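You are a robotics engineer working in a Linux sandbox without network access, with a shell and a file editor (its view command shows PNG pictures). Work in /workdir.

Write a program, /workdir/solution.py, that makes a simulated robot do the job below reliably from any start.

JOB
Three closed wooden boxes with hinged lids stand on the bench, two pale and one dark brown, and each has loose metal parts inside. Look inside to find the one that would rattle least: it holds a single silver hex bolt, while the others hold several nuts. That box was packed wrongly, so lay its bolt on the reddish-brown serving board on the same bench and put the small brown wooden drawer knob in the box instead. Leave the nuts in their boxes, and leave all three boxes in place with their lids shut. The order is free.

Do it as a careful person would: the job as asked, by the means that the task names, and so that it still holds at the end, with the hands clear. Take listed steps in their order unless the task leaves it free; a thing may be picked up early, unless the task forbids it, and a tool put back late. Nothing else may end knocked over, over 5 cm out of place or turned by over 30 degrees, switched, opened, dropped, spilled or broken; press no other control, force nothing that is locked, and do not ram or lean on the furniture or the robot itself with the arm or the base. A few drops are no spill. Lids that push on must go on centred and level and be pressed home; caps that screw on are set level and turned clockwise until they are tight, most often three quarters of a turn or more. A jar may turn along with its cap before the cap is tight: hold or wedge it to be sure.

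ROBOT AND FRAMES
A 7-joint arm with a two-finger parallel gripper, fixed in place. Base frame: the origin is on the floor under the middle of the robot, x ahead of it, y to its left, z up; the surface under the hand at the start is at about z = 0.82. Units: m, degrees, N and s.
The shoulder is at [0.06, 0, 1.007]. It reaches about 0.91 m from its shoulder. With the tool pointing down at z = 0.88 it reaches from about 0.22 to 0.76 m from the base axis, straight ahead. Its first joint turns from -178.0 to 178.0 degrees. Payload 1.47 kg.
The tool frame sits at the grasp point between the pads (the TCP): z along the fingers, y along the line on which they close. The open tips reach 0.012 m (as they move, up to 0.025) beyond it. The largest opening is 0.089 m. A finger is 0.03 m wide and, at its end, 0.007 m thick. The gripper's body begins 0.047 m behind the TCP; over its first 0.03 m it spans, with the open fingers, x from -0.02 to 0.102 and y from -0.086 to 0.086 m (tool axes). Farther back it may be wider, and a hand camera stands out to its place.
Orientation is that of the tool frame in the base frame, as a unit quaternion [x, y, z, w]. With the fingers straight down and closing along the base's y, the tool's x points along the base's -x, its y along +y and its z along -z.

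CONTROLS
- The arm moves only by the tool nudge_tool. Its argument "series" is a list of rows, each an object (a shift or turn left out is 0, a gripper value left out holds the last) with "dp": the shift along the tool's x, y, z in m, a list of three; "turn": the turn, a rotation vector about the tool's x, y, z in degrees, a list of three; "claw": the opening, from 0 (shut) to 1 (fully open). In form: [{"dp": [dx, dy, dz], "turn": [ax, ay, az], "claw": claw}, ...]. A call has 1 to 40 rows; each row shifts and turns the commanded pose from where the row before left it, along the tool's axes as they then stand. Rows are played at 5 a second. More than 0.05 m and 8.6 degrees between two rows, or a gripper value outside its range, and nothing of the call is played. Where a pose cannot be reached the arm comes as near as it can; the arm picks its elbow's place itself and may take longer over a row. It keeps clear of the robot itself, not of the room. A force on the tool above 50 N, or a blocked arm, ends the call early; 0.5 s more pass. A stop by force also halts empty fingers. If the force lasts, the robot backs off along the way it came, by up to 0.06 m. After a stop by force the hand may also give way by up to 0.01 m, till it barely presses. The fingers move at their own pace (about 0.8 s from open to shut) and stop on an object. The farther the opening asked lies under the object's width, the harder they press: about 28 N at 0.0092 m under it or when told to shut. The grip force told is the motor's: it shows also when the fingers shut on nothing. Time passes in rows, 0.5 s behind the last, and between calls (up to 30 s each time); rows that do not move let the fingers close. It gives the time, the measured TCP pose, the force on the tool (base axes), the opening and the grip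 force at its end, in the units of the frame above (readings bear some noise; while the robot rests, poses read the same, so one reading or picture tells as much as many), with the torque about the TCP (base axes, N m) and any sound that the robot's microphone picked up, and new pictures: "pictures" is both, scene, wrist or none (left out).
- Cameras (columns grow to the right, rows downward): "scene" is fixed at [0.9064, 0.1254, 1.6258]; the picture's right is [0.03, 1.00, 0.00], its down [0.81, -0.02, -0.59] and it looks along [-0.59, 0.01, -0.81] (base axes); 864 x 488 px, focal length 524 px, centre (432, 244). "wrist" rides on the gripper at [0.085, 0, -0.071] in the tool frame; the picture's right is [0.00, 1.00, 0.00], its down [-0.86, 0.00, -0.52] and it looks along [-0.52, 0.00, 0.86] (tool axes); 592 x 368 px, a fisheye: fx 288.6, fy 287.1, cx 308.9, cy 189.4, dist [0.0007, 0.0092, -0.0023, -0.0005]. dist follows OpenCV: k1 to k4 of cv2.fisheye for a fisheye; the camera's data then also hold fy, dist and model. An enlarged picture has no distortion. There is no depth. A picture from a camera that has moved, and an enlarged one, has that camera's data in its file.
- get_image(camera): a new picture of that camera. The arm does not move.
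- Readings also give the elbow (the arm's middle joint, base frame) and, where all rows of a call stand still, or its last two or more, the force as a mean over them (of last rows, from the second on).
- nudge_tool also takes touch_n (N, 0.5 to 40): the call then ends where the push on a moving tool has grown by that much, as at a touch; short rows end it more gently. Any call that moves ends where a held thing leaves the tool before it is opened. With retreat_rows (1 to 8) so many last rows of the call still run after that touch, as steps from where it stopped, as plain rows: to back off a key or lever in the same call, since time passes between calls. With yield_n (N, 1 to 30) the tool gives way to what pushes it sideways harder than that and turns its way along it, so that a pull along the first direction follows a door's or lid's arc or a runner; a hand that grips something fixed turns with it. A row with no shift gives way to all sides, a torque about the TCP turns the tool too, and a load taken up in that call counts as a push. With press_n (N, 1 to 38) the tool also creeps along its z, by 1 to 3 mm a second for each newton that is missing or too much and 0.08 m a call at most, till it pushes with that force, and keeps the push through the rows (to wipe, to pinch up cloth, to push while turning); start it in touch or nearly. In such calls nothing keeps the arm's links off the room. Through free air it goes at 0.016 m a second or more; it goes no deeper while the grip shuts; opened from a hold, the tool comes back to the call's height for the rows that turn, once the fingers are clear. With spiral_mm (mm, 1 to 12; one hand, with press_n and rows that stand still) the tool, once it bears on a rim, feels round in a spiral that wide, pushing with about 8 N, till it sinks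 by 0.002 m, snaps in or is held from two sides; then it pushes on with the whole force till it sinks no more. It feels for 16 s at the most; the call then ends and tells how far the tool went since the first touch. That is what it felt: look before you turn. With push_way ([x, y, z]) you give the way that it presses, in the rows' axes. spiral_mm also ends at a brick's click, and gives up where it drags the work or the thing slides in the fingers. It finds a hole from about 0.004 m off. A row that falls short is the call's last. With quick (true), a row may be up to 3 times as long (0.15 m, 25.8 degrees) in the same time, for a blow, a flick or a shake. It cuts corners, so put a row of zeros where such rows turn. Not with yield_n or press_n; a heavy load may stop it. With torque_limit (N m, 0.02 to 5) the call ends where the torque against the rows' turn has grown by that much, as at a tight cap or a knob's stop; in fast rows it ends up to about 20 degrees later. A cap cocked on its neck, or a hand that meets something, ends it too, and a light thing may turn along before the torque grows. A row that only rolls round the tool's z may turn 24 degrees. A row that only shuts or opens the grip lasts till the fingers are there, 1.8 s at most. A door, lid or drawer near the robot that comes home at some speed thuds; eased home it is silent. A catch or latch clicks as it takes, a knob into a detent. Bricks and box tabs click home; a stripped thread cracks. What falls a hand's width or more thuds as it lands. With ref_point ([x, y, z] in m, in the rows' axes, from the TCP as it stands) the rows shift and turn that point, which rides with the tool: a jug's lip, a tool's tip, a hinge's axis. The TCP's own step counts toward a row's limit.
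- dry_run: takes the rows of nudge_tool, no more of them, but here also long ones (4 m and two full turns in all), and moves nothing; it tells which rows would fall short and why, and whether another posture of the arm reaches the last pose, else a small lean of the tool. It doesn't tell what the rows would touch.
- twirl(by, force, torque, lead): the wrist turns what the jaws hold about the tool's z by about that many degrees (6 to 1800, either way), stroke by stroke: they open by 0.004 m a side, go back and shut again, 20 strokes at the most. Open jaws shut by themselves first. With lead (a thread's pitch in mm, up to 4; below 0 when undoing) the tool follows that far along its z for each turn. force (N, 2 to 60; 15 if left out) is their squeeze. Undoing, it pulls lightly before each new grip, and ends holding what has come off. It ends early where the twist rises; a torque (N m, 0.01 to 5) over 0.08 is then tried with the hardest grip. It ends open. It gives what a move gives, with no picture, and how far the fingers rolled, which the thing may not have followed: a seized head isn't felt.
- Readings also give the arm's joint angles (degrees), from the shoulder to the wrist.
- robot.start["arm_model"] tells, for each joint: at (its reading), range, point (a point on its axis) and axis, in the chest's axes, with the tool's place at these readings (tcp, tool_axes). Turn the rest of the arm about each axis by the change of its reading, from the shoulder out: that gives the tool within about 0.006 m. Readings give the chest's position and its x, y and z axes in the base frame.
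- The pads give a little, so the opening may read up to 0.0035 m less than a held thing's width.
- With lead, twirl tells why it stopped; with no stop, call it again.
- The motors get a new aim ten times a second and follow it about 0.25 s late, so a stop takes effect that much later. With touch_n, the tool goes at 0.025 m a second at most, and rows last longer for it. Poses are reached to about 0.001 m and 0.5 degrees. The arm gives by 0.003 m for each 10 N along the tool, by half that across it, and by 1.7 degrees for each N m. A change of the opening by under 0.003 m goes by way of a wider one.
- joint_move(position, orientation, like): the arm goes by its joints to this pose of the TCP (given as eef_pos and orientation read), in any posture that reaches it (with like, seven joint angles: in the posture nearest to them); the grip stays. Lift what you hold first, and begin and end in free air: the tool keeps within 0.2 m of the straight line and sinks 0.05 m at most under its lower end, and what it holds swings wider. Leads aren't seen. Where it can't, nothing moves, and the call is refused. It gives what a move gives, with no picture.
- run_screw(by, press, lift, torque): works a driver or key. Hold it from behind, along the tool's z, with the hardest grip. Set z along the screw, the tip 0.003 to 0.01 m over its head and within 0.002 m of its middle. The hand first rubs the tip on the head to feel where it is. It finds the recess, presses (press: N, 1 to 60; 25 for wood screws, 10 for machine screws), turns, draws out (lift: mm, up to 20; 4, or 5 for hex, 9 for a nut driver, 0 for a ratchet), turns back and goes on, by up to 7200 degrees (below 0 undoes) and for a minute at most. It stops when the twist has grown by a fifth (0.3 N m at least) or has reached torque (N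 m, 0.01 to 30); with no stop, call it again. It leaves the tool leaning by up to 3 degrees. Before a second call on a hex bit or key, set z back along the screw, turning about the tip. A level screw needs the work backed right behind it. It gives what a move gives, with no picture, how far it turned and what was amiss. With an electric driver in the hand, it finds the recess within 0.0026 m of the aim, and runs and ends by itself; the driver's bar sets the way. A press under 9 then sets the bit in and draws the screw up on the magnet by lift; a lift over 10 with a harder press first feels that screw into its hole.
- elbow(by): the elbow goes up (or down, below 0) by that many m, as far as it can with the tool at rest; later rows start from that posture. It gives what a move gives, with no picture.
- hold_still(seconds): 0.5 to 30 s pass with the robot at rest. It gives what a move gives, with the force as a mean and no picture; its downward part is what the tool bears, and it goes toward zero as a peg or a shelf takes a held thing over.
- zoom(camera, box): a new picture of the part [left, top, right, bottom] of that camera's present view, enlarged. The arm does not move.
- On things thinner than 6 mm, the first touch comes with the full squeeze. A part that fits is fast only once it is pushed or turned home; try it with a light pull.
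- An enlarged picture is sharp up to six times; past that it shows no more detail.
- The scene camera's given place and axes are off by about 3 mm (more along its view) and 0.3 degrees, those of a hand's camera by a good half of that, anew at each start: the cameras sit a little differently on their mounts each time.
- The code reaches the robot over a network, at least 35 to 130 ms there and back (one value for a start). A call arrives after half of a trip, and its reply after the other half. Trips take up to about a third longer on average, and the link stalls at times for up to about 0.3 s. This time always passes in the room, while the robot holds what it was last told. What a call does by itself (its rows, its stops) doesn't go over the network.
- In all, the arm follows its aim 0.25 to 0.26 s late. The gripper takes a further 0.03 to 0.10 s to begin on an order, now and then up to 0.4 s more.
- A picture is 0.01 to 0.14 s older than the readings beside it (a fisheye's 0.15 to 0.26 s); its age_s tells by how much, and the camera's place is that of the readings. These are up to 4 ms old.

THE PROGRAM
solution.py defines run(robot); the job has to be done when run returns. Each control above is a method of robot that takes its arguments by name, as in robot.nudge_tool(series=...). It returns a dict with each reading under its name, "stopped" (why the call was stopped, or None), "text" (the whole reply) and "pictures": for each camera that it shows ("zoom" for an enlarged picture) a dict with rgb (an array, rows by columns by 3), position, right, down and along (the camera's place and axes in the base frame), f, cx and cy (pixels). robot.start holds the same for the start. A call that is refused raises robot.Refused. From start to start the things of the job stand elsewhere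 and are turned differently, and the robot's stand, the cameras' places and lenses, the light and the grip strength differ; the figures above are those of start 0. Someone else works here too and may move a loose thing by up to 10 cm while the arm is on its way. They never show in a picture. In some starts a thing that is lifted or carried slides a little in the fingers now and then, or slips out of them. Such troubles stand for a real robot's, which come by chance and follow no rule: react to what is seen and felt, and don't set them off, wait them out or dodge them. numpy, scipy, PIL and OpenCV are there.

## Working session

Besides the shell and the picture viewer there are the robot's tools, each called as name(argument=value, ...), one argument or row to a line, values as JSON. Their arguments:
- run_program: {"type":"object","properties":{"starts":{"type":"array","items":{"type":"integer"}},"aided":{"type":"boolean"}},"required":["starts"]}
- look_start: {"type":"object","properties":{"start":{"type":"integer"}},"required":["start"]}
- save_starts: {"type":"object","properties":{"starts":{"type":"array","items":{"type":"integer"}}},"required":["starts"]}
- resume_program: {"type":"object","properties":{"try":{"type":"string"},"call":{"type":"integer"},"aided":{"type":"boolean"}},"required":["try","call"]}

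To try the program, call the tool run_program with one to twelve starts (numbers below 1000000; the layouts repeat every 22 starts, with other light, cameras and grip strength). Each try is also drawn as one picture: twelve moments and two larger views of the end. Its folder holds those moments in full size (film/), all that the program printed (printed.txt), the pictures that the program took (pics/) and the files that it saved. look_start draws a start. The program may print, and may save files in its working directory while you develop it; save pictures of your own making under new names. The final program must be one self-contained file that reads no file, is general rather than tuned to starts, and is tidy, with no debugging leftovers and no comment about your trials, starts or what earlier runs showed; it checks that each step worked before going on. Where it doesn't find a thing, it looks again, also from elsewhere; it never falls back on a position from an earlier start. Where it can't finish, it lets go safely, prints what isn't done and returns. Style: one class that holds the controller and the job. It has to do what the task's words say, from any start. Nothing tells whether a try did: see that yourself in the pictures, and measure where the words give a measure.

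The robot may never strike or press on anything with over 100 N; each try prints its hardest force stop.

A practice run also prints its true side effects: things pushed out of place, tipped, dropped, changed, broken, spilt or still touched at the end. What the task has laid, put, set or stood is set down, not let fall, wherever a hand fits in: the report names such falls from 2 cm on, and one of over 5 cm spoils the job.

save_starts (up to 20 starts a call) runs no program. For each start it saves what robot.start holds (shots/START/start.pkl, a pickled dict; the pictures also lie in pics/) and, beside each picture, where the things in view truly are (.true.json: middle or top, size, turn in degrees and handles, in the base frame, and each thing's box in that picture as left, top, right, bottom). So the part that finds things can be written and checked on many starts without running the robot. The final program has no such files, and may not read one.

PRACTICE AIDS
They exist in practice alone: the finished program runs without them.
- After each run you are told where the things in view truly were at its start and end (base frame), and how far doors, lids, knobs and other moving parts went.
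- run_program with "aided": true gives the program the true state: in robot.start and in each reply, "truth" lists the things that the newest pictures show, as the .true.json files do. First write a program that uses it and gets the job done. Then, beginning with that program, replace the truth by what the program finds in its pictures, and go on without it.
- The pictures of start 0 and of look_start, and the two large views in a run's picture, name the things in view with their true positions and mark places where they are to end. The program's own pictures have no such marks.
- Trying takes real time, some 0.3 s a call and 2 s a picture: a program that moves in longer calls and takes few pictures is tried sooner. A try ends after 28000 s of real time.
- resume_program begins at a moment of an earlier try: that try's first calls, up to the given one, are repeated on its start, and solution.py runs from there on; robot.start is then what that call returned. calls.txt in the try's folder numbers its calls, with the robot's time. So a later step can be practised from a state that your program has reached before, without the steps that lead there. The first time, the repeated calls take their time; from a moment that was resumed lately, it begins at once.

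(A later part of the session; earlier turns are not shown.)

```bash
cd /workdir && cat dev/p1.py
```

```text
"""Find the box with the single bolt, lay the bolt on the red board and put the knob in its place."""
import itertools
from types import SimpleNamespace as Item

import cv2
import numpy as np
from scipy import ndimage, sparse
from scipy.sparse.csgraph import dijkstra
from scipy.spatial.transform import Rotation


class BoxJob:
    """Arm control, vision and the job itself. Metres, degrees and newtons, in the base frame."""

    BENCH = 0.82
    FLOOR = BENCH + 0.008
    BOARD_TOP = BENCH + 0.016
    LID_TOP = BENCH + 0.070
    WORK_AREA = ((0.28, 0.92), (-0.30, 0.76))
    UP = np.array([0.0, 0.0, 1.0])
    CORNERS = np.array(list(itertools.product((-1, 1), repeat=3)))

    # A box's pose is (x, y, yaw, lid angle); its own x runs from the tab to the hinge.
    BODY = np.array([0.055, 0.0795, 0.030])
    WALL = 0.009
    HINGE = np.array([0.056, 0.0, 0.060])
    LID = (np.array([-0.056, 0.0, 0.0055]), np.array([0.0547, 0.079, 0.0047]))
    TAB = (np.array([-0.1185, 0.0, 0.005]), np.array([0.008, 0.020, 0.004]))
    TAB_GRIP = np.array([-0.123, 0.0, 0.0055])
    LID_OPEN = 97.0

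    BOLT_LENGTH = 0.050
    BOLT_SHANK = 0.008
    KNOB_WIDTH = 0.037
    KNOB_HEIGHT = 0.034
    KNOB_BRIM = 0.024

    FULL_OPEN = 0.089
    CAMERA = np.array([0.085, 0.0, -0.071])
    CAMERA_LEAN = 31.0
    PAD_CORNER = np.array([-0.009, 0.0, 0.020])

    def __init__(self, robot):
        self.robot = robot
        self.state = robot.start
        model = robot.start["arm_model"]
        self.joint_zero = np.array(model["at"], float)
        self.joint_range = np.array(model["range"], float)
        self.joint_points = np.array(model["point"], float) + robot.start["chest position"]
        axes = np.array(model["axis"], float)
        self.joint_axes = axes / np.linalg.norm(axes, axis=1, keepdims=True)
        self.tool_zero = (np.array(model["tcp"], float) + robot.start["chest position"],
                          Rotation.from_matrix(np.array(model["tool_axes"], float).T).as_matrix())
        self.hand_clouds = {}
        self.mount = np.zeros(6)
        self.bench_tone = np.array([0.14, 0.18])
        self.bench_area = np.array(self.WORK_AREA)
        self.boxes = []
        self.board = None
        self.bolt = Item(name="bolt", at=None, angle=0.0, dropped=False, detect=self.detect_bolt,
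                         grip_height=0.005, tip_gap=0.001, ample_room=0.006)
        self.knob = Item(name="knob", at=None, angle=0.0, dropped=False, detect=self.detect_knob,
                         grip_height=self.KNOB_BRIM, tip_gap=0.007, ample_room=0.012)
        self.held = None
        self.bolt_box = None
        self.bench_map = None

    # ---------------------------------------------------------------- geometry

    @staticmethod
    def turn(axis, angle):
        c, s = np.cos(np.radians(angle)), np.sin(np.radians(angle))
        if axis == "z":
            return np.array([[c, -s, 0], [s, c, 0], [0, 0, 1.0]])
        return np.array([[c, 0, s], [0, 1.0, 0], [-s, 0, c]])

    def hand(self, yaw, lean=0.0):
        """Tool axes with the fingers down, leaning towards the heading `yaw`, the camera behind them."""
        return self.turn("z", yaw) @ self.turn("y", -lean) @ np.diag([-1.0, 1.0, -1.0])

    def heading(self, point):
        x, y = np.asarray(point)[:2] - self.joint_points[0, :2]
        return float(np.degrees(np.arctan2(y, x)))

    @staticmethod
    def tip(width):
        """How far the fingertips reach beyond the TCP at this opening."""
        return 0.055 * np.sqrt(1 - (width / 0.11 - 0.148) ** 2) - 0.030

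    def box_parts(self, pose):
        """Body, lid and tab as cuboids (centre, axes, half sizes)."""
        axes = self.turn("z", pose[2])
        foot = np.array([pose[0], pose[1], self.BENCH])
        hinge, swung = foot + axes @ self.HINGE, axes @ self.turn("y", pose[3])
        return [(foot + self.BODY[2] * self.UP, axes, self.BODY)] + [
            (hinge + swung @ centre, swung, half) for centre, half in (self.LID, self.TAB)]

    def box_solids(self, pose):
        """The cuboids that a hand can meet: an open box is hollow."""
        parts = self.box_parts(pose)
        if pose[3] < 45:
            return parts
        centre, axes, half = parts[0]
        walls = []
        for axis, side in ((0, -1), (0, 1), (1, -1), (1, 1), (2, -1)):
            size = half.copy()
            size[axis] = (self.WALL if axis < 2 else self.FLOOR - self.BENCH) / 2
            walls.append((centre + side * (half[axis] - size[axis]) * axes[:, axis], axes, size))
        return walls + parts[1:]

    def all_boxes(self, without=None):
        return [solid for box in self.boxes if box is not without for solid in self.box_solids(box.pose)]

    def obstacles(self, without=None):
        solids = self.all_boxes(without) + ([] if self.board is None else self.board.solids)
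        if self.knob.at is not None and self.knob is not without and self.knob is not self.held:
            half = np.array([self.KNOB_WIDTH, self.KNOB_WIDTH, self.KNOB_HEIGHT]) / 2
            solids.append((self.knob.at + half[2] * self.UP, np.eye(3), half))
        return solids

    def lies_flat(self, points, level, margin):
        """Which points are over bench, board, lid or box floor at this level, with a margin to its edges."""
        flat = ((points[..., :2] > self.bench_area[:, 0] - 0.02)
                & (points[..., :2] < self.bench_area[:, 1] + 0.02)).all(-1) | (level > self.BENCH)
        for grow in (-margin, margin):
            height = np.full(flat.shape, self.BENCH)
            for centre, axes, half in self.obstacles(without=self.knob):
                if axes[2, 2] > 0.99:
                    over = (np.abs((points - centre)[..., :2] @ axes[:2, :2]) < half[:2] + grow).all(-1)
                    height[over] = np.maximum(height[over], centre[2] + half[2])
            flat &= np.abs(height - level) < 0.003
        return flat

    @staticmethod
    def distance(points, solids):
        """Distance of each point to the nearest cuboid, negative inside."""
        nearest = np.full(points.shape[:-1], 1.0)
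        for centre, axes, half in solids:
            out = np.abs((points - centre) @ axes) - half
            gap = np.linalg.norm(np.maximum(out, 0), axis=-1) + np.minimum(out.max(-1), 0)
            nearest = np.minimum(nearest, gap)
        return nearest

    def hand_parts(self, width):
        """Points on the fingers' parts, then on the rest of the hand, in tool axes."""
        key = round(width, 3)
        if key not in self.hand_clouds:
            y, z = key / 2, self.tip(key)
            finger = [(0.016, y, y + 0.007, z - 0.008, z), (0.016, y, y + 0.014, z - 0.040, z - 0.007),
                      (0.015, y, y + 0.022, z - 0.056, z - 0.033), (0.015, y - 0.008, y + 0.036, z - 0.068, z - 0.056),
                      (0.010, y - 0.008, 0.056 + 0.74 * y, z - 0.095, z - 0.060 - 0.2 * y)]
            blocks = [((-x, x), (s * y0, s * y1), (z0, z1)) for x, y0, y1, z0, z1 in finger for s in (-1, 1)]
            blocks += [((-0.026, 0.029), (-0.052, 0.052), (-0.080, -0.042)),
                       ((-0.033, 0.034), (-0.052, 0.052), (-0.120, -0.080)),
                       ((-0.039, 0.039), (-0.048, 0.048), (-0.210, -0.120)),
                       ((-0.012, 0.012), (-0.075, 0.075), (-0.175, -0.148)),
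                       ((-0.058, -0.030), (-0.020, 0.020), (-0.118, -0.078)),
                       ((0.035, 0.085), (-0.010, 0.010), (-0.125, -0.092)),
                       ((0.075, 0.108), (-0.016, 0.016), (-0.098, -0.062))]
            clouds = []
            for block in blocks:
                ticks = [np.linspace(a, b, 2 + int(abs(b - a) / 0.011)) for a, b in block]
                grid = np.stack(np.meshgrid(*ticks, indexing="ij"), -1)
                skin = np.ones(grid.shape[:3], bool)
                skin[1:-1, 1:-1, 1:-1] = False
                clouds.append(grid[skin])
            self.hand_clouds[key] = clouds
        return self.hand_clouds[key]

    def clearance(self, poses, width, solids, ground=None, load=None):
        """Least gap, up to 25 mm, between the hand with its load and the solids and the bench.

        With `ground`, the fingers are meant to come down to that level, and nothing under it counts for them.
        """
        clouds = self.hand_parts(width)
        fingers = np.vstack(clouds[:4] + ([] if load is None else [load]))
        rest = np.vstack(clouds[4:])
        higher = solids if ground is None else [
            s for s in solids if s[0][2] + np.abs(s[1][2]) @ s[2] > ground + 0.003]
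        least = 0.025
        for cloud, near, level in ((fingers, higher, self.BENCH if ground is None else 0), (rest, solids, self.BENCH)):
            points = np.concatenate([p + cloud @ axes.T for p, axes in poses]).T.copy()
            low, high = points.min(1), points.max(1)
            least = min(least, low[2] - level)
            for solid in near:
                reach = np.abs(solid[1]) @ solid[2] + max(least, 0)
                if (solid[0] + reach > low).all() and (solid[0] - reach < high).all():
                    close = points[:, (np.abs(points - solid[0][:, None]) < reach[:, None]).all(0)]
                    least = self.distance(close.T, [solid]).min(initial=least)
        return least

    # ---------------------------------------------------------------- kinematics

    def forward(self, joints):
        """Tool pose, and each joint's point and axis."""
        steps = Rotation.from_rotvec(self.joint_axes * np.radians(joints - self.joint_zero)[:, None]).as_matrix()
        rot, shift, points, axes = np.eye(3), np.zeros(3), [], []
        for point, axis, step in zip(self.joint_points, self.joint_axes, steps):
            points.append(rot @ point + shift)
            axes.append(rot @ axis)
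            shift = shift + rot @ (point - step @ point)
            rot = rot @ step
        return rot @ self.tool_zero[0] + shift, rot @ self.tool_zero[1], np.array(points), np.array(axes)

    def inverse(self, position, axes, seed=None):
        """Joint angles with the elbow on top and room to every limit, or None."""
        if seed is None:
            heading = self.heading(position)
            yaw = np.degrees(np.arctan2(-axes[0, 1], axes[1, 1]))
            seed = [heading, 15, 0, 95, 0, 65, (heading - yaw) % 360 - 180]
        joints, free = np.array(seed, float), [0, 1, 3, 4, 5, 6]
        for _ in range(30):
            p, rot, points, spins = self.forward(joints)
            error = np.r_[position - p, 0.3 * Rotation.from_matrix(axes @ rot.T).as_rotvec()]
            if np.linalg.norm(error) < 3e-4:
                joints[6] = (joints[6] + 180) % 360 - 180
                inside = (joints > self.joint_range[:, 0] + 10) & (joints < self.joint_range[:, 1] - 10)
                return joints if inside.all() and 38 < joints[3] < 162 and joints[5] > 12 else None
            jac = np.hstack([np.cross(spins, p - points), 0.3 * spins])[free].T
            step = np.degrees(jac.T @ np.linalg.solve(jac @ jac.T + 1e-5 * np.eye(6), error))
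            joints[free] += step * min(1.0, 20 / np.abs(step).max())
        return None

    def arm_clearance(self, poses, solids):
        """Least gap between wrist and forearm and the solids along these poses; negative if out of reach."""
        joints, balls = None, []
        for position, axes in poses:
            before, joints = joints, self.inverse(position, axes, joints)
            if joints is None or (before is not None and np.abs(joints - before).max() > 60):
                return -1.0
            _, _, points, spins = self.forward(joints)
            balls += [position - 0.23 * axes[:, 2], points[5] + 0.04 * spins[5], points[5] - 0.04 * spins[5]]
            balls += list(np.linspace(points[5], points[3], 10))
        return self.distance(np.array(balls), solids).min() - 0.05

    @staticmethod
    def subdivide(poses, step, angle):
        """The poses after the first, with enough of them in between."""
        out = []
        for (p0, axes0), (p1, axes1) in zip(poses, poses[1:]):
            spin = Rotation.from_matrix(axes0.T @ axes1).as_rotvec()
            count = max(1, int(np.ceil(max(np.linalg.norm(p1 - p0) / step, np.degrees(np.linalg.norm(spin)) / angle))))
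            out += [(p0 + (p1 - p0) * k / count, axes0 @ Rotation.from_rotvec(spin * k / count).as_matrix())
                    for k in range(1, count + 1)]
        return out

    def route(self, start, goal, width, load=None):
        """A short, clear way between two poses, or None. Its stops are a position and the share of the turn made."""
        ends = [self.inverse(*start), self.inverse(*goal)]
        if ends[1] is None:
            return None
        if ends[0] is None:
            ends[0] = self.joints
        solids, turned = self.obstacles(), np.abs(ends[1] - ends[0])[4:].max()
        attitudes = [start[1], *(self.forward(joints)[1] for joints in np.linspace(*ends, 41)[1:-1]), goal[1]]
        first, last = np.array([*start[0], 0]), np.array([*goal[0], 1])
        tight = [(pose[0], self.clearance([pose], width, solids, load=load) - 0.002) for pose in (start, goal)]

        def leg(a, b, need=0.018):
            count = int(max(np.linalg.norm(b[:3] - a[:3]) / 0.02, abs(b[3] - a[3]) * turned / 12)) + 1
            poses = [(stop[:3], attitudes[round(40 * stop[3])]) for stop in np.linspace(a, b, count + 1)[1:]]
            for part in (poses[k:k + 2] for k in range(0, count, 2)):
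                allowed = [gap + 0.1 * max(np.linalg.norm(p - end) - 0.04, 0) for end, gap in tight for p, _ in part]
                if self.clearance(part, width, solids, load=load) < min(need, *allowed):
                    return None
            return poses if self.arm_clearance(poses, solids) > 0.008 else None

        direct = leg(first, last)
        if direct is not None:
            return direct
        cloud = np.vstack(self.hand_parts(width) + ([] if load is None else [load]))
        stops, cost = self.lattice(np.linspace(*ends, 2 + int(turned / 25)), attitudes, cloud, solids, load is not None)
        doors = []
        for end in (first, last):
            far = np.linalg.norm((stops - end) * [1, 1, 1, 9], axis=-1) + 9 * np.isinf(cost)
            doors.append([k for k in np.argsort(far, axis=None)[:14] if far.flat[k] < 0.2 and (
                leg(first, stops.reshape(-1, 4)[k]) if end is first else leg(stops.reshape(-1, 4)[k], last))])
        path = [first, *stops.reshape(-1, 4)[self.cheapest_path(cost, *doors)], last]
        way, here = [], 0
        while here < len(path) - 1:
            for there in range(len(path) - 1, here, -1):
                poses = leg(path[here], path[there], 0.018 if there > here + 1 else 0.006)
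                if poses is not None:
                    break
            else:
                return None
            way, here = way + poses, there
        return way

    def lattice(self, postures, attitudes, cloud, solids, loaded):
        """Stops 3 cm apart at each stage of a turn, and what each costs: a load is to stay low and over the bench."""
        corner, margin, cell = np.array([0.30, -0.12, 0.885]), 27, 0.01
        shape = np.array([18, 26, 11])
        filled = np.zeros(3 * shape + 2 * margin, bool)
        grid = corner + cell * (np.moveaxis(np.indices(filled.shape, np.int16), 0, -1) - margin)
        filled[grid[..., 2] < self.BENCH + 0.02] = True
        for solid in solids:
            reach = np.abs(solid[1]) @ solid[2] + 0.03
            window = tuple(slice(*np.maximum(np.round((np.array([c - r, c + r]) - o) / cell).astype(int) + margin, 0))
                           for c, r, o in zip(solid[0], reach, corner))
            filled[window] |= self.distance(grid[window], [solid]) < 0.021
        places = grid[margin:-margin:3, margin:-margin:3, margin:-margin:3]
        price = 1 + loaded * (15 * (places[..., 2] - 0.87) + 5 * (places[..., 0] < self.bench_area[0, 0] + 0.07))
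        stops, costs = [], []
        for share, joints in zip(np.linspace(0, 1, len(postures)), postures):
            axes = attitudes[round(40 * share)]
            wrist = places - 0.27 * axes[:, 2] - self.joint_points[1]
            roll = joints[6] + np.degrees(np.arctan2(wrist[..., 1], wrist[..., 0])) - joints[0]
            blocked = (np.abs(np.linalg.norm(wrist, axis=-1) - 0.48) > 0.22) | (np.abs(roll) > 164)
            for x, y, z in np.unique(np.round(cloud @ axes.T / cell).astype(int), axis=0) + margin:
                blocked |= filled[x:x + 3 * shape[0]:3, y:y + 3 * shape[1]:3, z:z + 3 * shape[2]:3]
            stops.append(np.concatenate([places, np.full((*shape, 1), share)], -1))
            costs.append(np.where(blocked, np.inf, price))
        return np.array(stops), np.array(costs)

    @staticmethod
    def cheapest_path(cost, entries, exits):
        """Flat indices of the cheapest chain of neighbouring cells from an entry to an exit; empty if there is none."""
        if not entries or not exits:
            return []
        index, flat = np.arange(cost.size).reshape(cost.shape), cost.ravel()
        a, b = (np.concatenate([np.delete(index, end, axis).ravel() for axis in range(cost.ndim)]) for end in (0, -1))
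        free = np.isfinite(flat[a] + flat[b])
        graph = sparse.csr_matrix(((flat[a] + flat[b])[free], (a[free], b[free])), shape=(cost.size,) * 2)
        total, before, _ = dijkstra(graph, False, entries, return_predecessors=True, min_only=True)
        path = [min(exits, key=lambda k: total[k])]
        while before[path[0]] >= 0:
            path.insert(0, before[path[0]])
        return path if np.isfinite(total[path[-1]]) else []

    # ---------------------------------------------------------------- moving

    @property
    def pose(self):
        return np.array(self.state["eef_pos"], float), Rotation.from_quat(self.state["orientation"]).as_matrix()

    @property
    def joints(self):
        return np.array(self.state["joint angles"], float)

    @property
    def width(self):
        return float(self.state["width"])

    def follow(self, poses, step=0.035, width=None, **options):
        """Go through the poses; tell why the arm stopped early, if it did."""
        track = [self.pose] + self.subdivide([self.pose] + list(poses), step, 7.5)
        rows = [{"dp": (a.T @ (q - p)).tolist(), "turn": Rotation.from_matrix(a.T @ b).as_rotvec(degrees=True).tolist()}
                for (p, a), (q, b) in zip(track, track[1:])]
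        if width is not None:
            rows[0]["claw"] = min(1.0, width / self.FULL_OPEN)
        for k in range(0, len(rows), 40):
            self.state = self.robot.nudge_tool(series=rows[k:k + 40], **options)
            if self.state["stopped"]:
                return str(self.state["stopped"])
        return None

    def set_opening(self, width):
        self.state = self.robot.nudge_tool(series=[{"claw": float(np.clip(width / self.FULL_OPEN, 0, 1))}] * 2)

    def settle(self, goal):
        """Take out what is left of the error at a pose, and make sure that the hand is there."""
        for _ in range(2):
            if np.linalg.norm(self.pose[0] - goal[0]) > 0.0018:
                self.follow([goal], step=0.01)
        if np.linalg.norm(self.pose[0] - goal[0]) > 0.008:
            raise RuntimeError("the hand did not get where it was sent")

    def travel(self, goal, width=None):
        """Go through free air to a pose, with the fingers at `width` or as they are."""
        load = None if self.held is None else self.held.grip.load
        way = self.route(self.pose, goal, max(self.width, width or 0), load)
        if way is None:
            raise RuntimeError("there is no clear way for the hand")
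        stopped = self.follow(self.thin(way), step=0.045, width=width)
        self.check_hold()
        if stopped:
            raise RuntimeError(f"the arm was stopped on its way ({stopped})")
        if abs(self.joints[2]) > 15:
            self.state = self.robot.elbow(by=0.1)
        self.settle(goal)

    def thin(self, poses):
        """Every pose is kept where the way bends, every other one along straight stretches."""
        kept, skipped = [poses[0]], False
        for here, after in zip(poses[1:], poses[2:]):
            straight = np.linalg.norm(here[0] - (kept[-1][0] + after[0]) / 2) < 0.002
            skipped = straight and not skipped
            if not skipped:
                kept.append(here)
        return kept + poses[-1:]

    def feel_down(self, lowest):
        """Sink slowly till the hand bears on something; tell whether it did."""
        position, axes = self.pose
        goal = np.array([position[0], position[1], lowest])
        return self.follow([(goal, axes)], step=0.0012, touch_n=3.0) is not None

    def shift(self, offset, step=0.02, **options):
        position, axes = self.pose
        return self.follow([(position + offset, axes)], step=step, **options)

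    def check_hold(self):
        """Notice when the thing in the hand is gone; it is then looked for under the hand first."""
        thing = self.held
        if thing is not None and abs(self.width - thing.grip.width) > 0.005:
            self.set_opening(0)
            if self.width < 0.003:
                self.held, thing.dropped = None, True
                thing.at = np.array([*self.pose[0][:2], self.BENCH])
                raise RuntimeError(f"the {thing.name} slipped out of the fingers")
```

```bash
cd /workdir && cat dev/p3.py
```

```text
    # ---------------------------------------------------------------- looking about

    def camera_pose(self, eye, axes):
        return eye - axes @ self.CAMERA, axes

    def look_at(self, point, distance, used=None):
        """A picture of a point from as straight above as can be had, but not from a place in `used`."""
        used = [] if used is None else used
        rim = point + 0.02 * self.CORNERS * [1, 1, 0] + 0.02 * self.UP
        options = []
        for slant, yaw in itertools.product((0, 12, -12, 24, 36), range(-180, 180, 30)):
            eye = point - distance * self.hand(yaw, slant)[:, 2]
            pose = self.camera_pose(eye, self.hand(yaw, slant + 6 - self.CAMERA_LEAN))
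            if any(np.linalg.norm(eye - other) < 0.25 * distance for other in used):
                continue
            joints = self.inverse(*pose)
            if joints is not None and self.clearance([pose], self.FULL_OPEN, self.obstacles()) > 0.02 \
                    and self.arm_clearance([pose], self.obstacles()) > 0.015:
                covered = self.hidden(rim, eye, self.all_boxes(), 0.0).mean()
                options.append((5 * abs(slant) + np.abs(joints - self.joints).max() + 400 * covered, pose, eye))
        if not options:
            raise RuntimeError("the camera cannot get over the place")
        _, pose, eye = min(options, key=lambda option: option[0])
        used.append(eye)
        self.travel(pose, None if self.held else self.FULL_OPEN)
        return self.snap()

    def sweep(self, near):
        """Pictures of one part of the bench after the other, beginning near a point."""
        spots = [np.array([x, y, self.BENCH]) for x in (0.46, 0.68) for y in (-0.05, 0.2, 0.45)]
        for spot in sorted(spots, key=lambda spot: np.linalg.norm(spot[:2] - near[:2])):
            try:
                yield self.look_at(spot, 0.36)
            except RuntimeError as error:
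                print(f"Passing over a part of the bench: {error}")

    def find_boxes(self):
        """Survey the bench from above, and calibrate the hand camera on the boxes from opposite sides."""
        lookouts = [(np.array([0.50, 0.22, 1.17]), self.hand(180, -31)), (np.array([0.45, 0.33, 1.14]), self.hand(0)),
                    (np.array([0.48, 0.42, 1.17]), self.hand(180, -38)), (np.array([0.46, 0.16, 1.15]), self.hand(0)),
                    (np.array([0.38, 0.45, 1.15]), self.hand(15))]
        views, found = [], []
        for lookout in lookouts:
            self.state = self.robot.joint_move(
                position=lookout[0].tolist(), orientation=Rotation.from_matrix(lookout[1]).as_quat().tolist(),
                like=self.inverse(*lookout).tolist())
            views.append(self.snap())
            if len(views) == 1:
                self.study_bench(views[0])
            else:
                found = self.detect_boxes(views)[:3]
            if len(found) == 3:
                break
        else:
            raise RuntimeError(f"only {len(found)} of the three boxes were seen")
        found.sort(key=lambda fit: np.linalg.norm(fit.pose[:2]))
        self.boxes = [Item(pose=fit.pose, from_above=True, has_nuts=False) for fit in found]
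        self.board = self.detect_board(views[0])
        self.spot(self.knob, views[0], [(self.BENCH, self.bench_area)])
        self.choose_reach(self.boxes[0])
        position, axes = self.tab_pose(self.boxes[0], 0)
        self.travel((position + [-0.02, 0, 0.15], axes), self.FULL_OPEN)
        poses = self.fit_boxes(views + [self.snap()], [box.pose for box in self.boxes],
                               (0.006, 0.005, 0.004, 0.003, 0.002), calibrate=True)
        for box, pose in zip(self.boxes, poses):
            box.pose = pose

    def find_board(self):
        """Make sure of the board's place with a picture from above, and give that picture."""
        near = self.pose[0] if self.board is None else self.board.at
        for view in itertools.chain([] if self.board is None else [self.look_at(near, 0.30)], self.sweep(near)):
            board, used = self.detect_board(view), []
            while board is not None and not board.whole and len(used) < 3:
                view = self.look_at(board.at, 0.30, used)
                board = self.detect_board(view)
            if board is not None and board.whole:
                self.board = board
                return view
        raise RuntimeError("the reddish board was not found")

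    def supports(self, near=None, radius=0.0):
        """The levels that a loose thing may lie on, each with the area to search, or those near a point."""
        places = [(self.FLOOR if box.pose[3] > 45 else self.LID_TOP, self.around(box.pose, 0.11)) for box in self.boxes]
        if self.board is not None:
            places.append((self.BOARD_TOP, self.around(self.board.at, 0.17)))
        places.append((self.BENCH, self.bench_area + [-0.04, 0.04]))
        if near is not None:
            limits = self.around(near, radius + 0.035)
            places = [(level, np.c_[np.maximum(area, limits)[:, 0], np.minimum(area, limits)[:, 1]])
                      for level, area in places]
        return [(level, area) for level, area in places if np.diff(area).min() > 0.05]

    def sightings(self, thing, view, places):
        fits = (thing.detect(view, level, area) for level, area in places)
        return sorted((fit for fit in fits if fit is not None), key=lambda fit: -fit.score)

    def spot(self, thing, view, places):
        """Look for the bolt or the knob in a picture and note where it is; tell whether it is there."""
        for fit in self.sightings(thing, view, places)[:1]:
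            thing.at, thing.angle = fit.at, fit.angle
            return True
        return False

    def confirm(self, thing, view, near):
        """Look for a thing in an enlarged picture of the place near a point."""
        return self.spot(thing, self.enlarge(view, near, 0.06), self.supports(near, 0.025))

    def find(self, thing):
        """Find the bolt or the knob where it was last, else anywhere on the bench, and confirm it from close above."""
        near, doubtful = self.pose[0] if thing.at is None else thing.at, []

        def proves_true(fit):
            try:
                return self.confirm(thing, self.look_at(fit.at, 0.26), fit.at)
            except RuntimeError as error:
                print(f"Passing over something like the {thing.name}: {error}")
                return False

        first = [] if thing.at is None else [self.look_at(near, 0.26)]
        if first and self.confirm(thing, first[0], near):
            return
        inside = (self.look_in(box) for box in self.boxes if box.pose[3] > 45)
        for view in itertools.chain(first, inside, self.sweep(near)):
            for fit in self.sightings(thing, view, self.supports()):
                if fit.score < 1.1:
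                    doubtful.append(fit)
                elif proves_true(fit):
                    return
        if not any(proves_true(fit) for fit in sorted(doubtful, key=lambda fit: -fit.score)[:4]):
            thing.at = None
            raise RuntimeError(f"the {thing.name} was not found")

    # ---------------------------------------------------------------- lids

    def tab_pose(self, box, angle, sag=0.0):
        """The hand with its pads' corners on the tab: from above, or nearly level for a box farther off."""
        x, y, yaw, _ = box.pose
        axes = self.hand(yaw, 15 + 0.05 * angle) if box.from_above else self.hand(yaw + 180, -55 - 0.15 * angle)
        grip = [x, y, self.BENCH - sag] + self.turn("z", yaw) @ (self.HINGE + self.turn("y", angle) @ self.TAB_GRIP)
        return grip - axes @ self.PAD_CORNER, axes

    def choose_reach(self, box):
        others = self.obstacles(without=box)
        for box.from_above in (True, False):
            arc = [self.tab_pose(box, angle) for angle in range(0, 101, 20)]
            if min(self.arm_clearance(arc, others), self.clearance(arc, 0.055, others)) > 0.004:
                return
        raise RuntimeError("a lid is out of reach")

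    def look_in(self, box):
        """A picture of a box from above, from which its place and its lid's angle are measured anew."""
        for attempt in range(3):
            x, y, yaw, lid = box.pose
            offset, axes = ([-0.065, 0, 0.28], self.hand(yaw)) if box.from_above else (
                [-0.03, 0, 0.31], self.hand(yaw + 180, -45))
            eye = [x, y, self.BENCH] + self.turn("z", yaw) @ (offset + attempt * np.array([-0.03, 0, 0.02]))
            self.travel(self.camera_pose(eye, axes), None if self.held else self.FULL_OPEN)
            view = self.snap()
            if self.measure_box(box, view, (lid, self.LID_OPEN, 0, 88)):
                return view
        raise RuntimeError("a box was not seen where it stood")

    def measure_box(self, box, view, angles):
        """Update a box's pose from a picture, trying its lid at each of the angles; tell whether it was seen."""
        for angle in angles:
            fit = self.locate_box(view, [*box.pose[:3], angle])
            if fit is not None and fit.score > 1.15:
                box.pose = fit.pose
                return True
        for angle in {0.0 if angle < 45 else self.LID_OPEN for angle in angles}:
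            for fit in self.detect_boxes([view], angle):
                if np.linalg.norm(fit.pose[:2] - box.pose[:2]) < 0.12:
                    box.pose = fit.pose
                    return True
        return False

    def pinching(self):
        return abs(self.width - 2 * self.TAB[1][1]) < 0.004 and self.state["grasp_force"] > 1.0

    def swing_lid(self, box, angles, sags):
        """Pinch the tab lightly by its sides, so that it can turn between the pads, and lead it round the hinge."""
        start = self.tab_pose(box, box.pose[3])
        if self.follow([start], step=0.01, touch_n=8.0):
            raise RuntimeError("the fingers met something on their way to a tab")
        self.settle(start)
        for squeeze in (0.0383, 0.0374, 0.0364):
            self.set_opening(squeeze)
            if self.state["grasp_force"] > 2.5:
                break
        if not self.pinching():
            raise RuntimeError("the fingers did not get hold of a tab")
        arc = [self.tab_pose(box, angle, sag) for angle, sag in zip(angles, sags)]
        stopped = self.follow(arc, step=0.012)
        held = self.pinching()
        if stopped and held:
            reached = np.argmin([np.linalg.norm(position - self.pose[0]) for position, _ in arc])
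            self.follow(arc[:reached][::-1] + [start], step=0.008)
        self.set_opening(0.055)
        self.shift(0.01 * self.UP - 0.035 * self.pose[1][:, 2])
        box.pose[3] = angles[-1] if held and not stopped else self.LID_OPEN

    def before_tab(self, box):
        position, axes = self.tab_pose(box, box.pose[3])
        return position - 0.04 * axes[:, 2], axes

    def open_lid(self, box):
        """Open a box, if it is shut, and give a picture of its inside."""
        for _ in range(4):
            if box.pose[3] < 45:
                self.choose_reach(box)
                self.travel(self.before_tab(box), 0.055)
                expected = box.pose
                if self.measure_box(box, self.snap(), [0]):
                    if np.linalg.norm(box.pose[:2] - expected[:2]) > 0.006:
                        continue
                    angles = np.linspace(0, self.LID_OPEN, 26)[1:]
                    self.swing_lid(box, angles, 0.0015 * np.sin(np.radians(angles)) ** 2)
            view = self.look_in(box)
            if box.pose[3] > 45:
                return view
        raise RuntimeError("a lid did not stay open")

    def shut_lid(self, box):
        """Ease a lid shut, and see that it is."""
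        for _ in range(3):
            self.look_in(box)
            if box.pose[3] < 45:
                return
            self.travel(self.before_tab(box), 0.055)
            angles = np.r_[np.arange(box.pose[3] - 4, 9, -4), 7.5, 5.5, 4, np.linspace(3, 0, 11)]
            self.swing_lid(box, angles, 0.001 * np.clip(np.minimum(box.pose[3] - angles, angles) / 20, 0, 1))
            if box.pose[3] < 45 and self.measure_box(box, self.snap(), [0]):
                return
            box.pose[3] = self.LID_OPEN
        raise RuntimeError("a lid did not shut")

    # ---------------------------------------------------------------- picking up and setting down

    def grips(self, thing, lean):
        """The ways to take a thing with this lean of the hand; a way's doubt counts against the room that it leaves."""
        if thing is self.knob:
            kinds = [(turn, self.KNOB_WIDTH, opening, doubt)
                     for opening, doubt in ((0.062, 0), (0.048, 0.003)) for turn in range(0, 180, 30)]
            asides, low_end = [0.0], 0.0
        else:
            kinds = [(turn, self.BOLT_SHANK, 0.028 + 0.0006 * abs(turn), 1e-4 * abs(turn)) for turn in range(-40, 41, 20)]
            kinds += [(90 + turn, self.BOLT_LENGTH, 0.064, 0.001 + 2e-4 * abs(turn)) for turn in (-15, 0, 15)]
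            asides, low_end = np.linspace(-0.01, 0.01, 5), 0.01 * np.clip(lean / 15, -1, 1)
        axes, slope, grips = self.hand(0, lean), np.radians(lean), []
        for (turn, width, opening, doubt), aside, flip in itertools.product(kinds, asides, (0, 180)):
            raised = 0.016 * abs(np.sin(slope)) - aside * np.sin(slope)
            depth = (thing.grip_height - thing.tip_gap - raised) / np.cos(slope)
            foot = [aside, 0, self.tip(width) - depth] - thing.grip_height * axes[2]
            half = [0.015, 0.015] if thing is self.knob else [0.007, 0.025] if width > 0.03 else [0.025, 0.007]
            if depth > 0.001:
                grips.append(Item(yaw=thing.angle + turn + flip, lean=lean, width=width, opening=opening, foot=foot,
                                  load=foot + (self.CORNERS + self.UP) * [*half, thing.grip_height / 2] @ axes,
                                  doubt=doubt + 0.2 * abs(aside - low_end) + 1e-4 * abs(lean)))
        return sorted(grips, key=lambda grip: grip.doubt)

    def grip_pose(self, grip, at, yaw):
        axes = self.hand(yaw, grip.lean)
        return at - axes @ grip.foot, axes

    def way_in(self, thing, grip, at, yaw, loaded):
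        """The better straight way down to a grip, along the fingers or plumb, with the gap that it leaves."""
        position, axes = self.grip_pose(grip, at, yaw)
        way = Item(grip=grip, at=at, yaw=yaw, gap=-1.0, worth=-1.0)
        solids = self.obstacles(without=thing)
        opening, load = (grip.width + 0.012, grip.load) if loaded else (grip.opening, None)
        for back in [-axes[:, 2], self.UP][:2 if grip.lean else 1]:
            line = [(position + distance * back, axes) for distance in np.linspace(0, 0.10, 6)]
            gap = min(self.clearance(line, opening, solids, at[2], load), thing.ample_room)
            if gap > max(way.gap, 0):
                gap = min(gap, self.arm_clearance(line[::5], solids))
            if gap > max(way.gap, 0):
                way.gap, way.back = gap, back
                way.worth = gap - 1e-5 * np.abs(self.inverse(position, axes) - self.joints).max()
        return way

    def best_set_down(self, thing, grip, spots):
        return max((self.way_in(thing, grip, at, yaw, True) for at in spots for yaw in range(-180, 180, 30)),
                   key=lambda way: way.worth)

    def choose_grip(self, thing, spots, room):
        """The grip that leaves the most room both where the thing lies and where it is to go, or None."""
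        best, most, onward = None, -1.0, {}
        grips = [grip for lean in (0, 8, 15, 22, 30, -15, -30) for grip in self.grips(thing, lean)]
        for grip in sorted(grips, key=lambda grip: grip.doubt):
            if most > thing.ample_room - grip.doubt:
                break
            way = self.way_in(thing, grip, thing.at, grip.yaw, False)
            if way.gap < room or way.worth - grip.doubt < most:
                continue
            if grip.lean not in onward:
                onward[grip.lean] = self.best_set_down(thing, grip, spots)
            then = onward[grip.lean]
            turn = np.abs(self.inverse(*self.grip_pose(grip, way.at, way.yaw))[6]
                          - self.inverse(*self.grip_pose(then.grip, then.at, then.yaw))[6]) if then.gap > 0 else 0
            worth = min(way.gap, then.gap + 0.002) + way.worth - way.gap - grip.doubt - 1e-5 * turn
            if then.gap >= room and worth > most:
                best, most = way, worth
        return best

    def lift_off(self, way):
        """The shift along a way in that gets a thing clear of the box or the ground."""
        return (0.078 if way.at[2] == self.FLOOR else 0.03) * way.back / way.back[2]

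    def pick_up(self, thing, spots, room=0.0005):
        """Take up a thing so that it can be set down at one of the spots; False if no grip has room for that."""
        for _ in range(4):
            way = self.choose_grip(thing, spots, room)
            if way is None:
                return False
            grip, angle = way.grip, thing.angle
            position, axes = self.grip_pose(grip, way.at, way.yaw)
            self.travel((position + 0.10 * way.back, axes), grip.opening)
            seen = self.confirm(thing, self.snap(), way.at)
            turned = (thing.angle - angle + 90) % 180 - 90
            if seen and np.linalg.norm(thing.at - way.at) < 0.012 and abs(turned) < 8:
                break
            self.find(thing)
        else:
            raise RuntimeError(f"the {thing.name} was not where the hand came for it")
        if thing is self.knob:
            thing.at = way.at  # a slanting view is thrown off by the stem
        position, axes = self.grip_pose(grip, thing.at, way.yaw + turned)
        stop = position + (0.006 if thing is self.bolt else 0) * way.back
        if self.follow([(position + 0.085 * way.back, axes), (stop, axes)], step=0.01, touch_n=6.0):
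            raise RuntimeError(f"the fingers met something on their way to the {thing.name}")
        self.settle((stop, axes))
        if thing is self.bolt and self.feel_down(position[2] - 0.008):
            self.shift((self.tip(grip.width) - self.tip(grip.opening) + thing.tip_gap) * self.UP)
        self.set_opening(0)
        if not (0.005 < self.width < 0.058 if thing is self.bolt else 0.012 < self.width < 0.046):
            raise RuntimeError(f"the fingers did not get hold of the {thing.name}")
        grip.width = self.width
        self.held, thing.grip = thing, grip
        self.shift(self.lift_off(way), step=0.012)
        self.check_hold()
        return True

    def carry_over(self, spots):
        """Bring the thing in the hand over the spot that has the most room; give the way down to it."""
        way = self.best_set_down(self.held, self.held.grip, spots)
        if way.gap < 0:
            raise RuntimeError(f"there is no room to set the {self.held.name} down")
        position, axes = self.grip_pose(way.grip, way.at, way.yaw)
        self.travel((position + self.lift_off(way), axes))
        return way

    def set_down(self, way):
        """Lower the thing in the hand till it bears on the ground, let go and back off."""
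        thing = self.held
        position, axes = self.grip_pose(way.grip, way.at, way.yaw)
        touched = self.follow([(position + 0.010 * self.UP, axes)], step=0.006, touch_n=5.0)
        self.check_hold()
        touched = touched or self.feel_down(position[2] - 0.008)
        self.check_hold()
        if not touched or self.pose[0][2] > position[2] + 0.022:
            raise RuntimeError(f"the {thing.name} did not come to rest at the height expected")
        self.held, thing.at, thing.dropped = None, way.at, False
        self.set_opening(max(self.width + 0.012, 0.046 if thing is self.knob else 0.024))
        self.shift(0.09 * way.back, step=0.012)

    def free_spots(self, near):
        """Bare places on the bench, well away from the boxes and within easy reach, the nearest first."""
        chart = self.bench_map
        points = chart.points[cv2.erode(self.bare(chart).astype(np.uint8), self.disc(0.06 / chart.cell)) > 0][::23]
        points = points.astype(float) * [1, 1, 0] + self.BENCH * self.UP
        room = np.minimum(self.distance(points, self.all_boxes()) - 0.04, self.distance(points, self.obstacles()))
        worth = np.minimum(room, 0.06) - np.maximum(np.linalg.norm(points[:, :2], axis=1) - 0.68, 0)
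        return points[np.argsort(0.05 * np.linalg.norm(points - near, axis=1) - worth)[:3]]

    # ---------------------------------------------------------------- the job

    def find_bolt_box(self):
        """Look into the boxes, the nearest first, and shut again each that holds nuts."""
        for box in self.boxes:
            if not box.has_nuts:
                view, used, middle = self.open_lid(box), [], np.array([*box.pose[:2], self.FLOOR])
                while True:
                    close, area = self.enlarge(view, middle, 0.08), self.around(box.pose, 0.085)
                    nuts = [b for b in self.detect_metal(close, self.FLOOR, area) if b.area > 0.012 * b.length]
                    if self.spot(self.bolt, close, [(self.FLOOR, area)]) and not nuts:
                        self.bolt_box = box
                        return
                    box.has_nuts = sum(nut.area for nut in nuts) > 0.0004
                    if box.has_nuts or len(used) == 2:
                        break
                    view = self.look_at(middle, 0.28, used)
            if box.pose[3] > 45:
                self.shut_lid(box)
        raise RuntimeError("no box showed a single bolt")

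    def bolt_on_board(self):
        return self.lies_flat(self.bolt.at[None], self.BOARD_TOP, 0.028)[0] and self.bolt.at[2] == self.BOARD_TOP

    def board_below(self):
        """Whether the board, red or pink with glare, is still under the hand."""
        chart = self.plan_view(self.snap(), self.BOARD_TOP, self.around(self.board.at, 0.036), 0.002, self.all_boxes())
        return (self.reddish(chart) | (chart.warm - chart.gold > 0.06))[chart.seen].sum() >= 0.85 * chart.seen.sum()

    def lay_bolt(self):
        """Take the bolt from wherever it is, lay it in the middle of the board and see that it lies there."""
        bolt, box = self.bolt, self.bolt_box
        self.find_board()
        if self.held is None:
            in_box = bolt.at is not None and bolt.at[2] == self.FLOOR
            if not (in_box and self.confirm(bolt, self.look_in(box), bolt.at)):
                self.find(bolt)
            if self.bolt_on_board() and not bolt.dropped:
                return
            if not self.take(bolt, [self.board.at]):
                if self.bolt_on_board():
                    return
                raise RuntimeError("there is no room to grip the bolt")
        way = self.carry_over([self.board.at])
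        if not self.board_below():
            self.find_board()
            way = self.carry_over([self.board.at])
        self.set_down(way)
        if not self.confirm(bolt, self.find_board(), bolt.at):
            self.find(bolt)
        if not self.bolt_on_board():
            raise RuntimeError("the bolt does not lie well on the board")

    def take(self, thing, spots):
        """Pick a thing up, shutting the open lid first if that is in the way."""
        if thing.at[2] != self.FLOOR and self.bolt_box.pose[3] > 45:
            if self.pick_up(thing, spots, 0.005):
                return True
            self.shut_lid(self.bolt_box)
        return self.pick_up(thing, spots)

    def knob_in_box(self):
        return self.knob.at[2] == self.FLOOR and np.linalg.norm(self.knob.at[:2] - self.bolt_box.pose[:2]) < 0.08

    def places_in_box(self):
        x, y, yaw, _ = self.bolt_box.pose
        return [[x, y, self.FLOOR] + self.turn("z", yaw) @ [ahead, 0, 0] for ahead in (-0.002, -0.010)]

    def put_knob_in(self):
        """Set the knob down in the bolt's box and see it there; if it is badly placed for that, move it aside first."""
        knob, box = self.knob, self.bolt_box
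        if self.held is not knob or box.pose[3] < 45:
            self.let_go()
        for _ in range(3):
            if self.held is knob:
                break
            self.open_lid(box)
            self.find(knob)
            if self.knob_in_box():
                if not (knob.dropped and self.pick_up(knob, self.places_in_box(), 0.004)):
                    return
            elif not self.pick_up(knob, self.places_in_box(), 0.006):
                aside = self.free_spots(knob.at)
                if not self.take(knob, aside):
                    raise RuntimeError("there is no room to grip the knob")
                self.set_down(self.carry_over(aside))
        if self.held is not knob:
            raise RuntimeError("there is no grip that gets the knob into the box")
        self.set_down(self.carry_over(self.places_in_box()))
        if not (self.confirm(knob, self.look_in(box), knob.at) and self.knob_in_box()):
            raise RuntimeError("the knob was not seen in the box")

    def shut_all(self):
        for box in self.boxes:
            if box.pose[3] > 45:
                self.shut_lid(box)

    def let_go(self):
        """Set whatever is in the hand down on a free part of the bench."""
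        if self.held is not None:
            self.set_down(self.carry_over(self.free_spots(self.pose[0])))

    def back_off(self):
        """Get the hand into free air after something went wrong."""
        if self.held is None and self.width < 0.046:
            self.set_opening(self.width + 0.014)
        width, solids = max(self.width, 0.02), self.obstacles(without=self.knob)
        position, axes = self.pose
        if self.clearance([self.pose], width, solids) < 0.018:
            back = max((-axes[:, 2], self.UP), key=lambda back: self.clearance(
                [(position + distance * back, axes) for distance in (0.03, 0.06, 0.09)], width, solids))
            self.shift(0.09 * back, step=0.012)
            self.check_hold()

    def withdraw(self):
        self.travel((np.array([0.42, 0.22, 1.14]), self.hand(0)), None if self.held else self.FULL_OPEN)

    def attempt(self, step, tries):
        """Do a step, and if it fails, do it again from a clear pose; tell whether it was done."""
        for count in range(tries):
            try:
                if count:
                    self.back_off()
                step()
                return True
            except (RuntimeError, self.robot.Refused) as error:
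                print(f"Trouble: {error}")
        self.recover()
        return False

    def recover(self):
        for step in (self.back_off, self.let_go):
            try:
                step()
            except (RuntimeError, self.robot.Refused) as error:
                print(f"Trouble: {error}")

    def run(self):
        known = self.attempt(self.find_boxes, 2) and self.attempt(self.find_bolt_box, 4)
        done = {"finding the box with the bolt": known,
                "laying the bolt on the board": known and self.attempt(self.lay_bolt, 6),
                "putting the knob in the box": known and self.attempt(self.put_knob_in, 6),
                "shutting the lids": self.attempt(self.shut_all, 4),
                "getting the hand clear": self.attempt(self.withdraw, 2)}
        missing = [name for name, worked in done.items() if not worked]
        print("Not done: " + ", ".join(missing) + "." if missing else "The job is done.")


def run(robot):
    BoxJob(robot).run()
```

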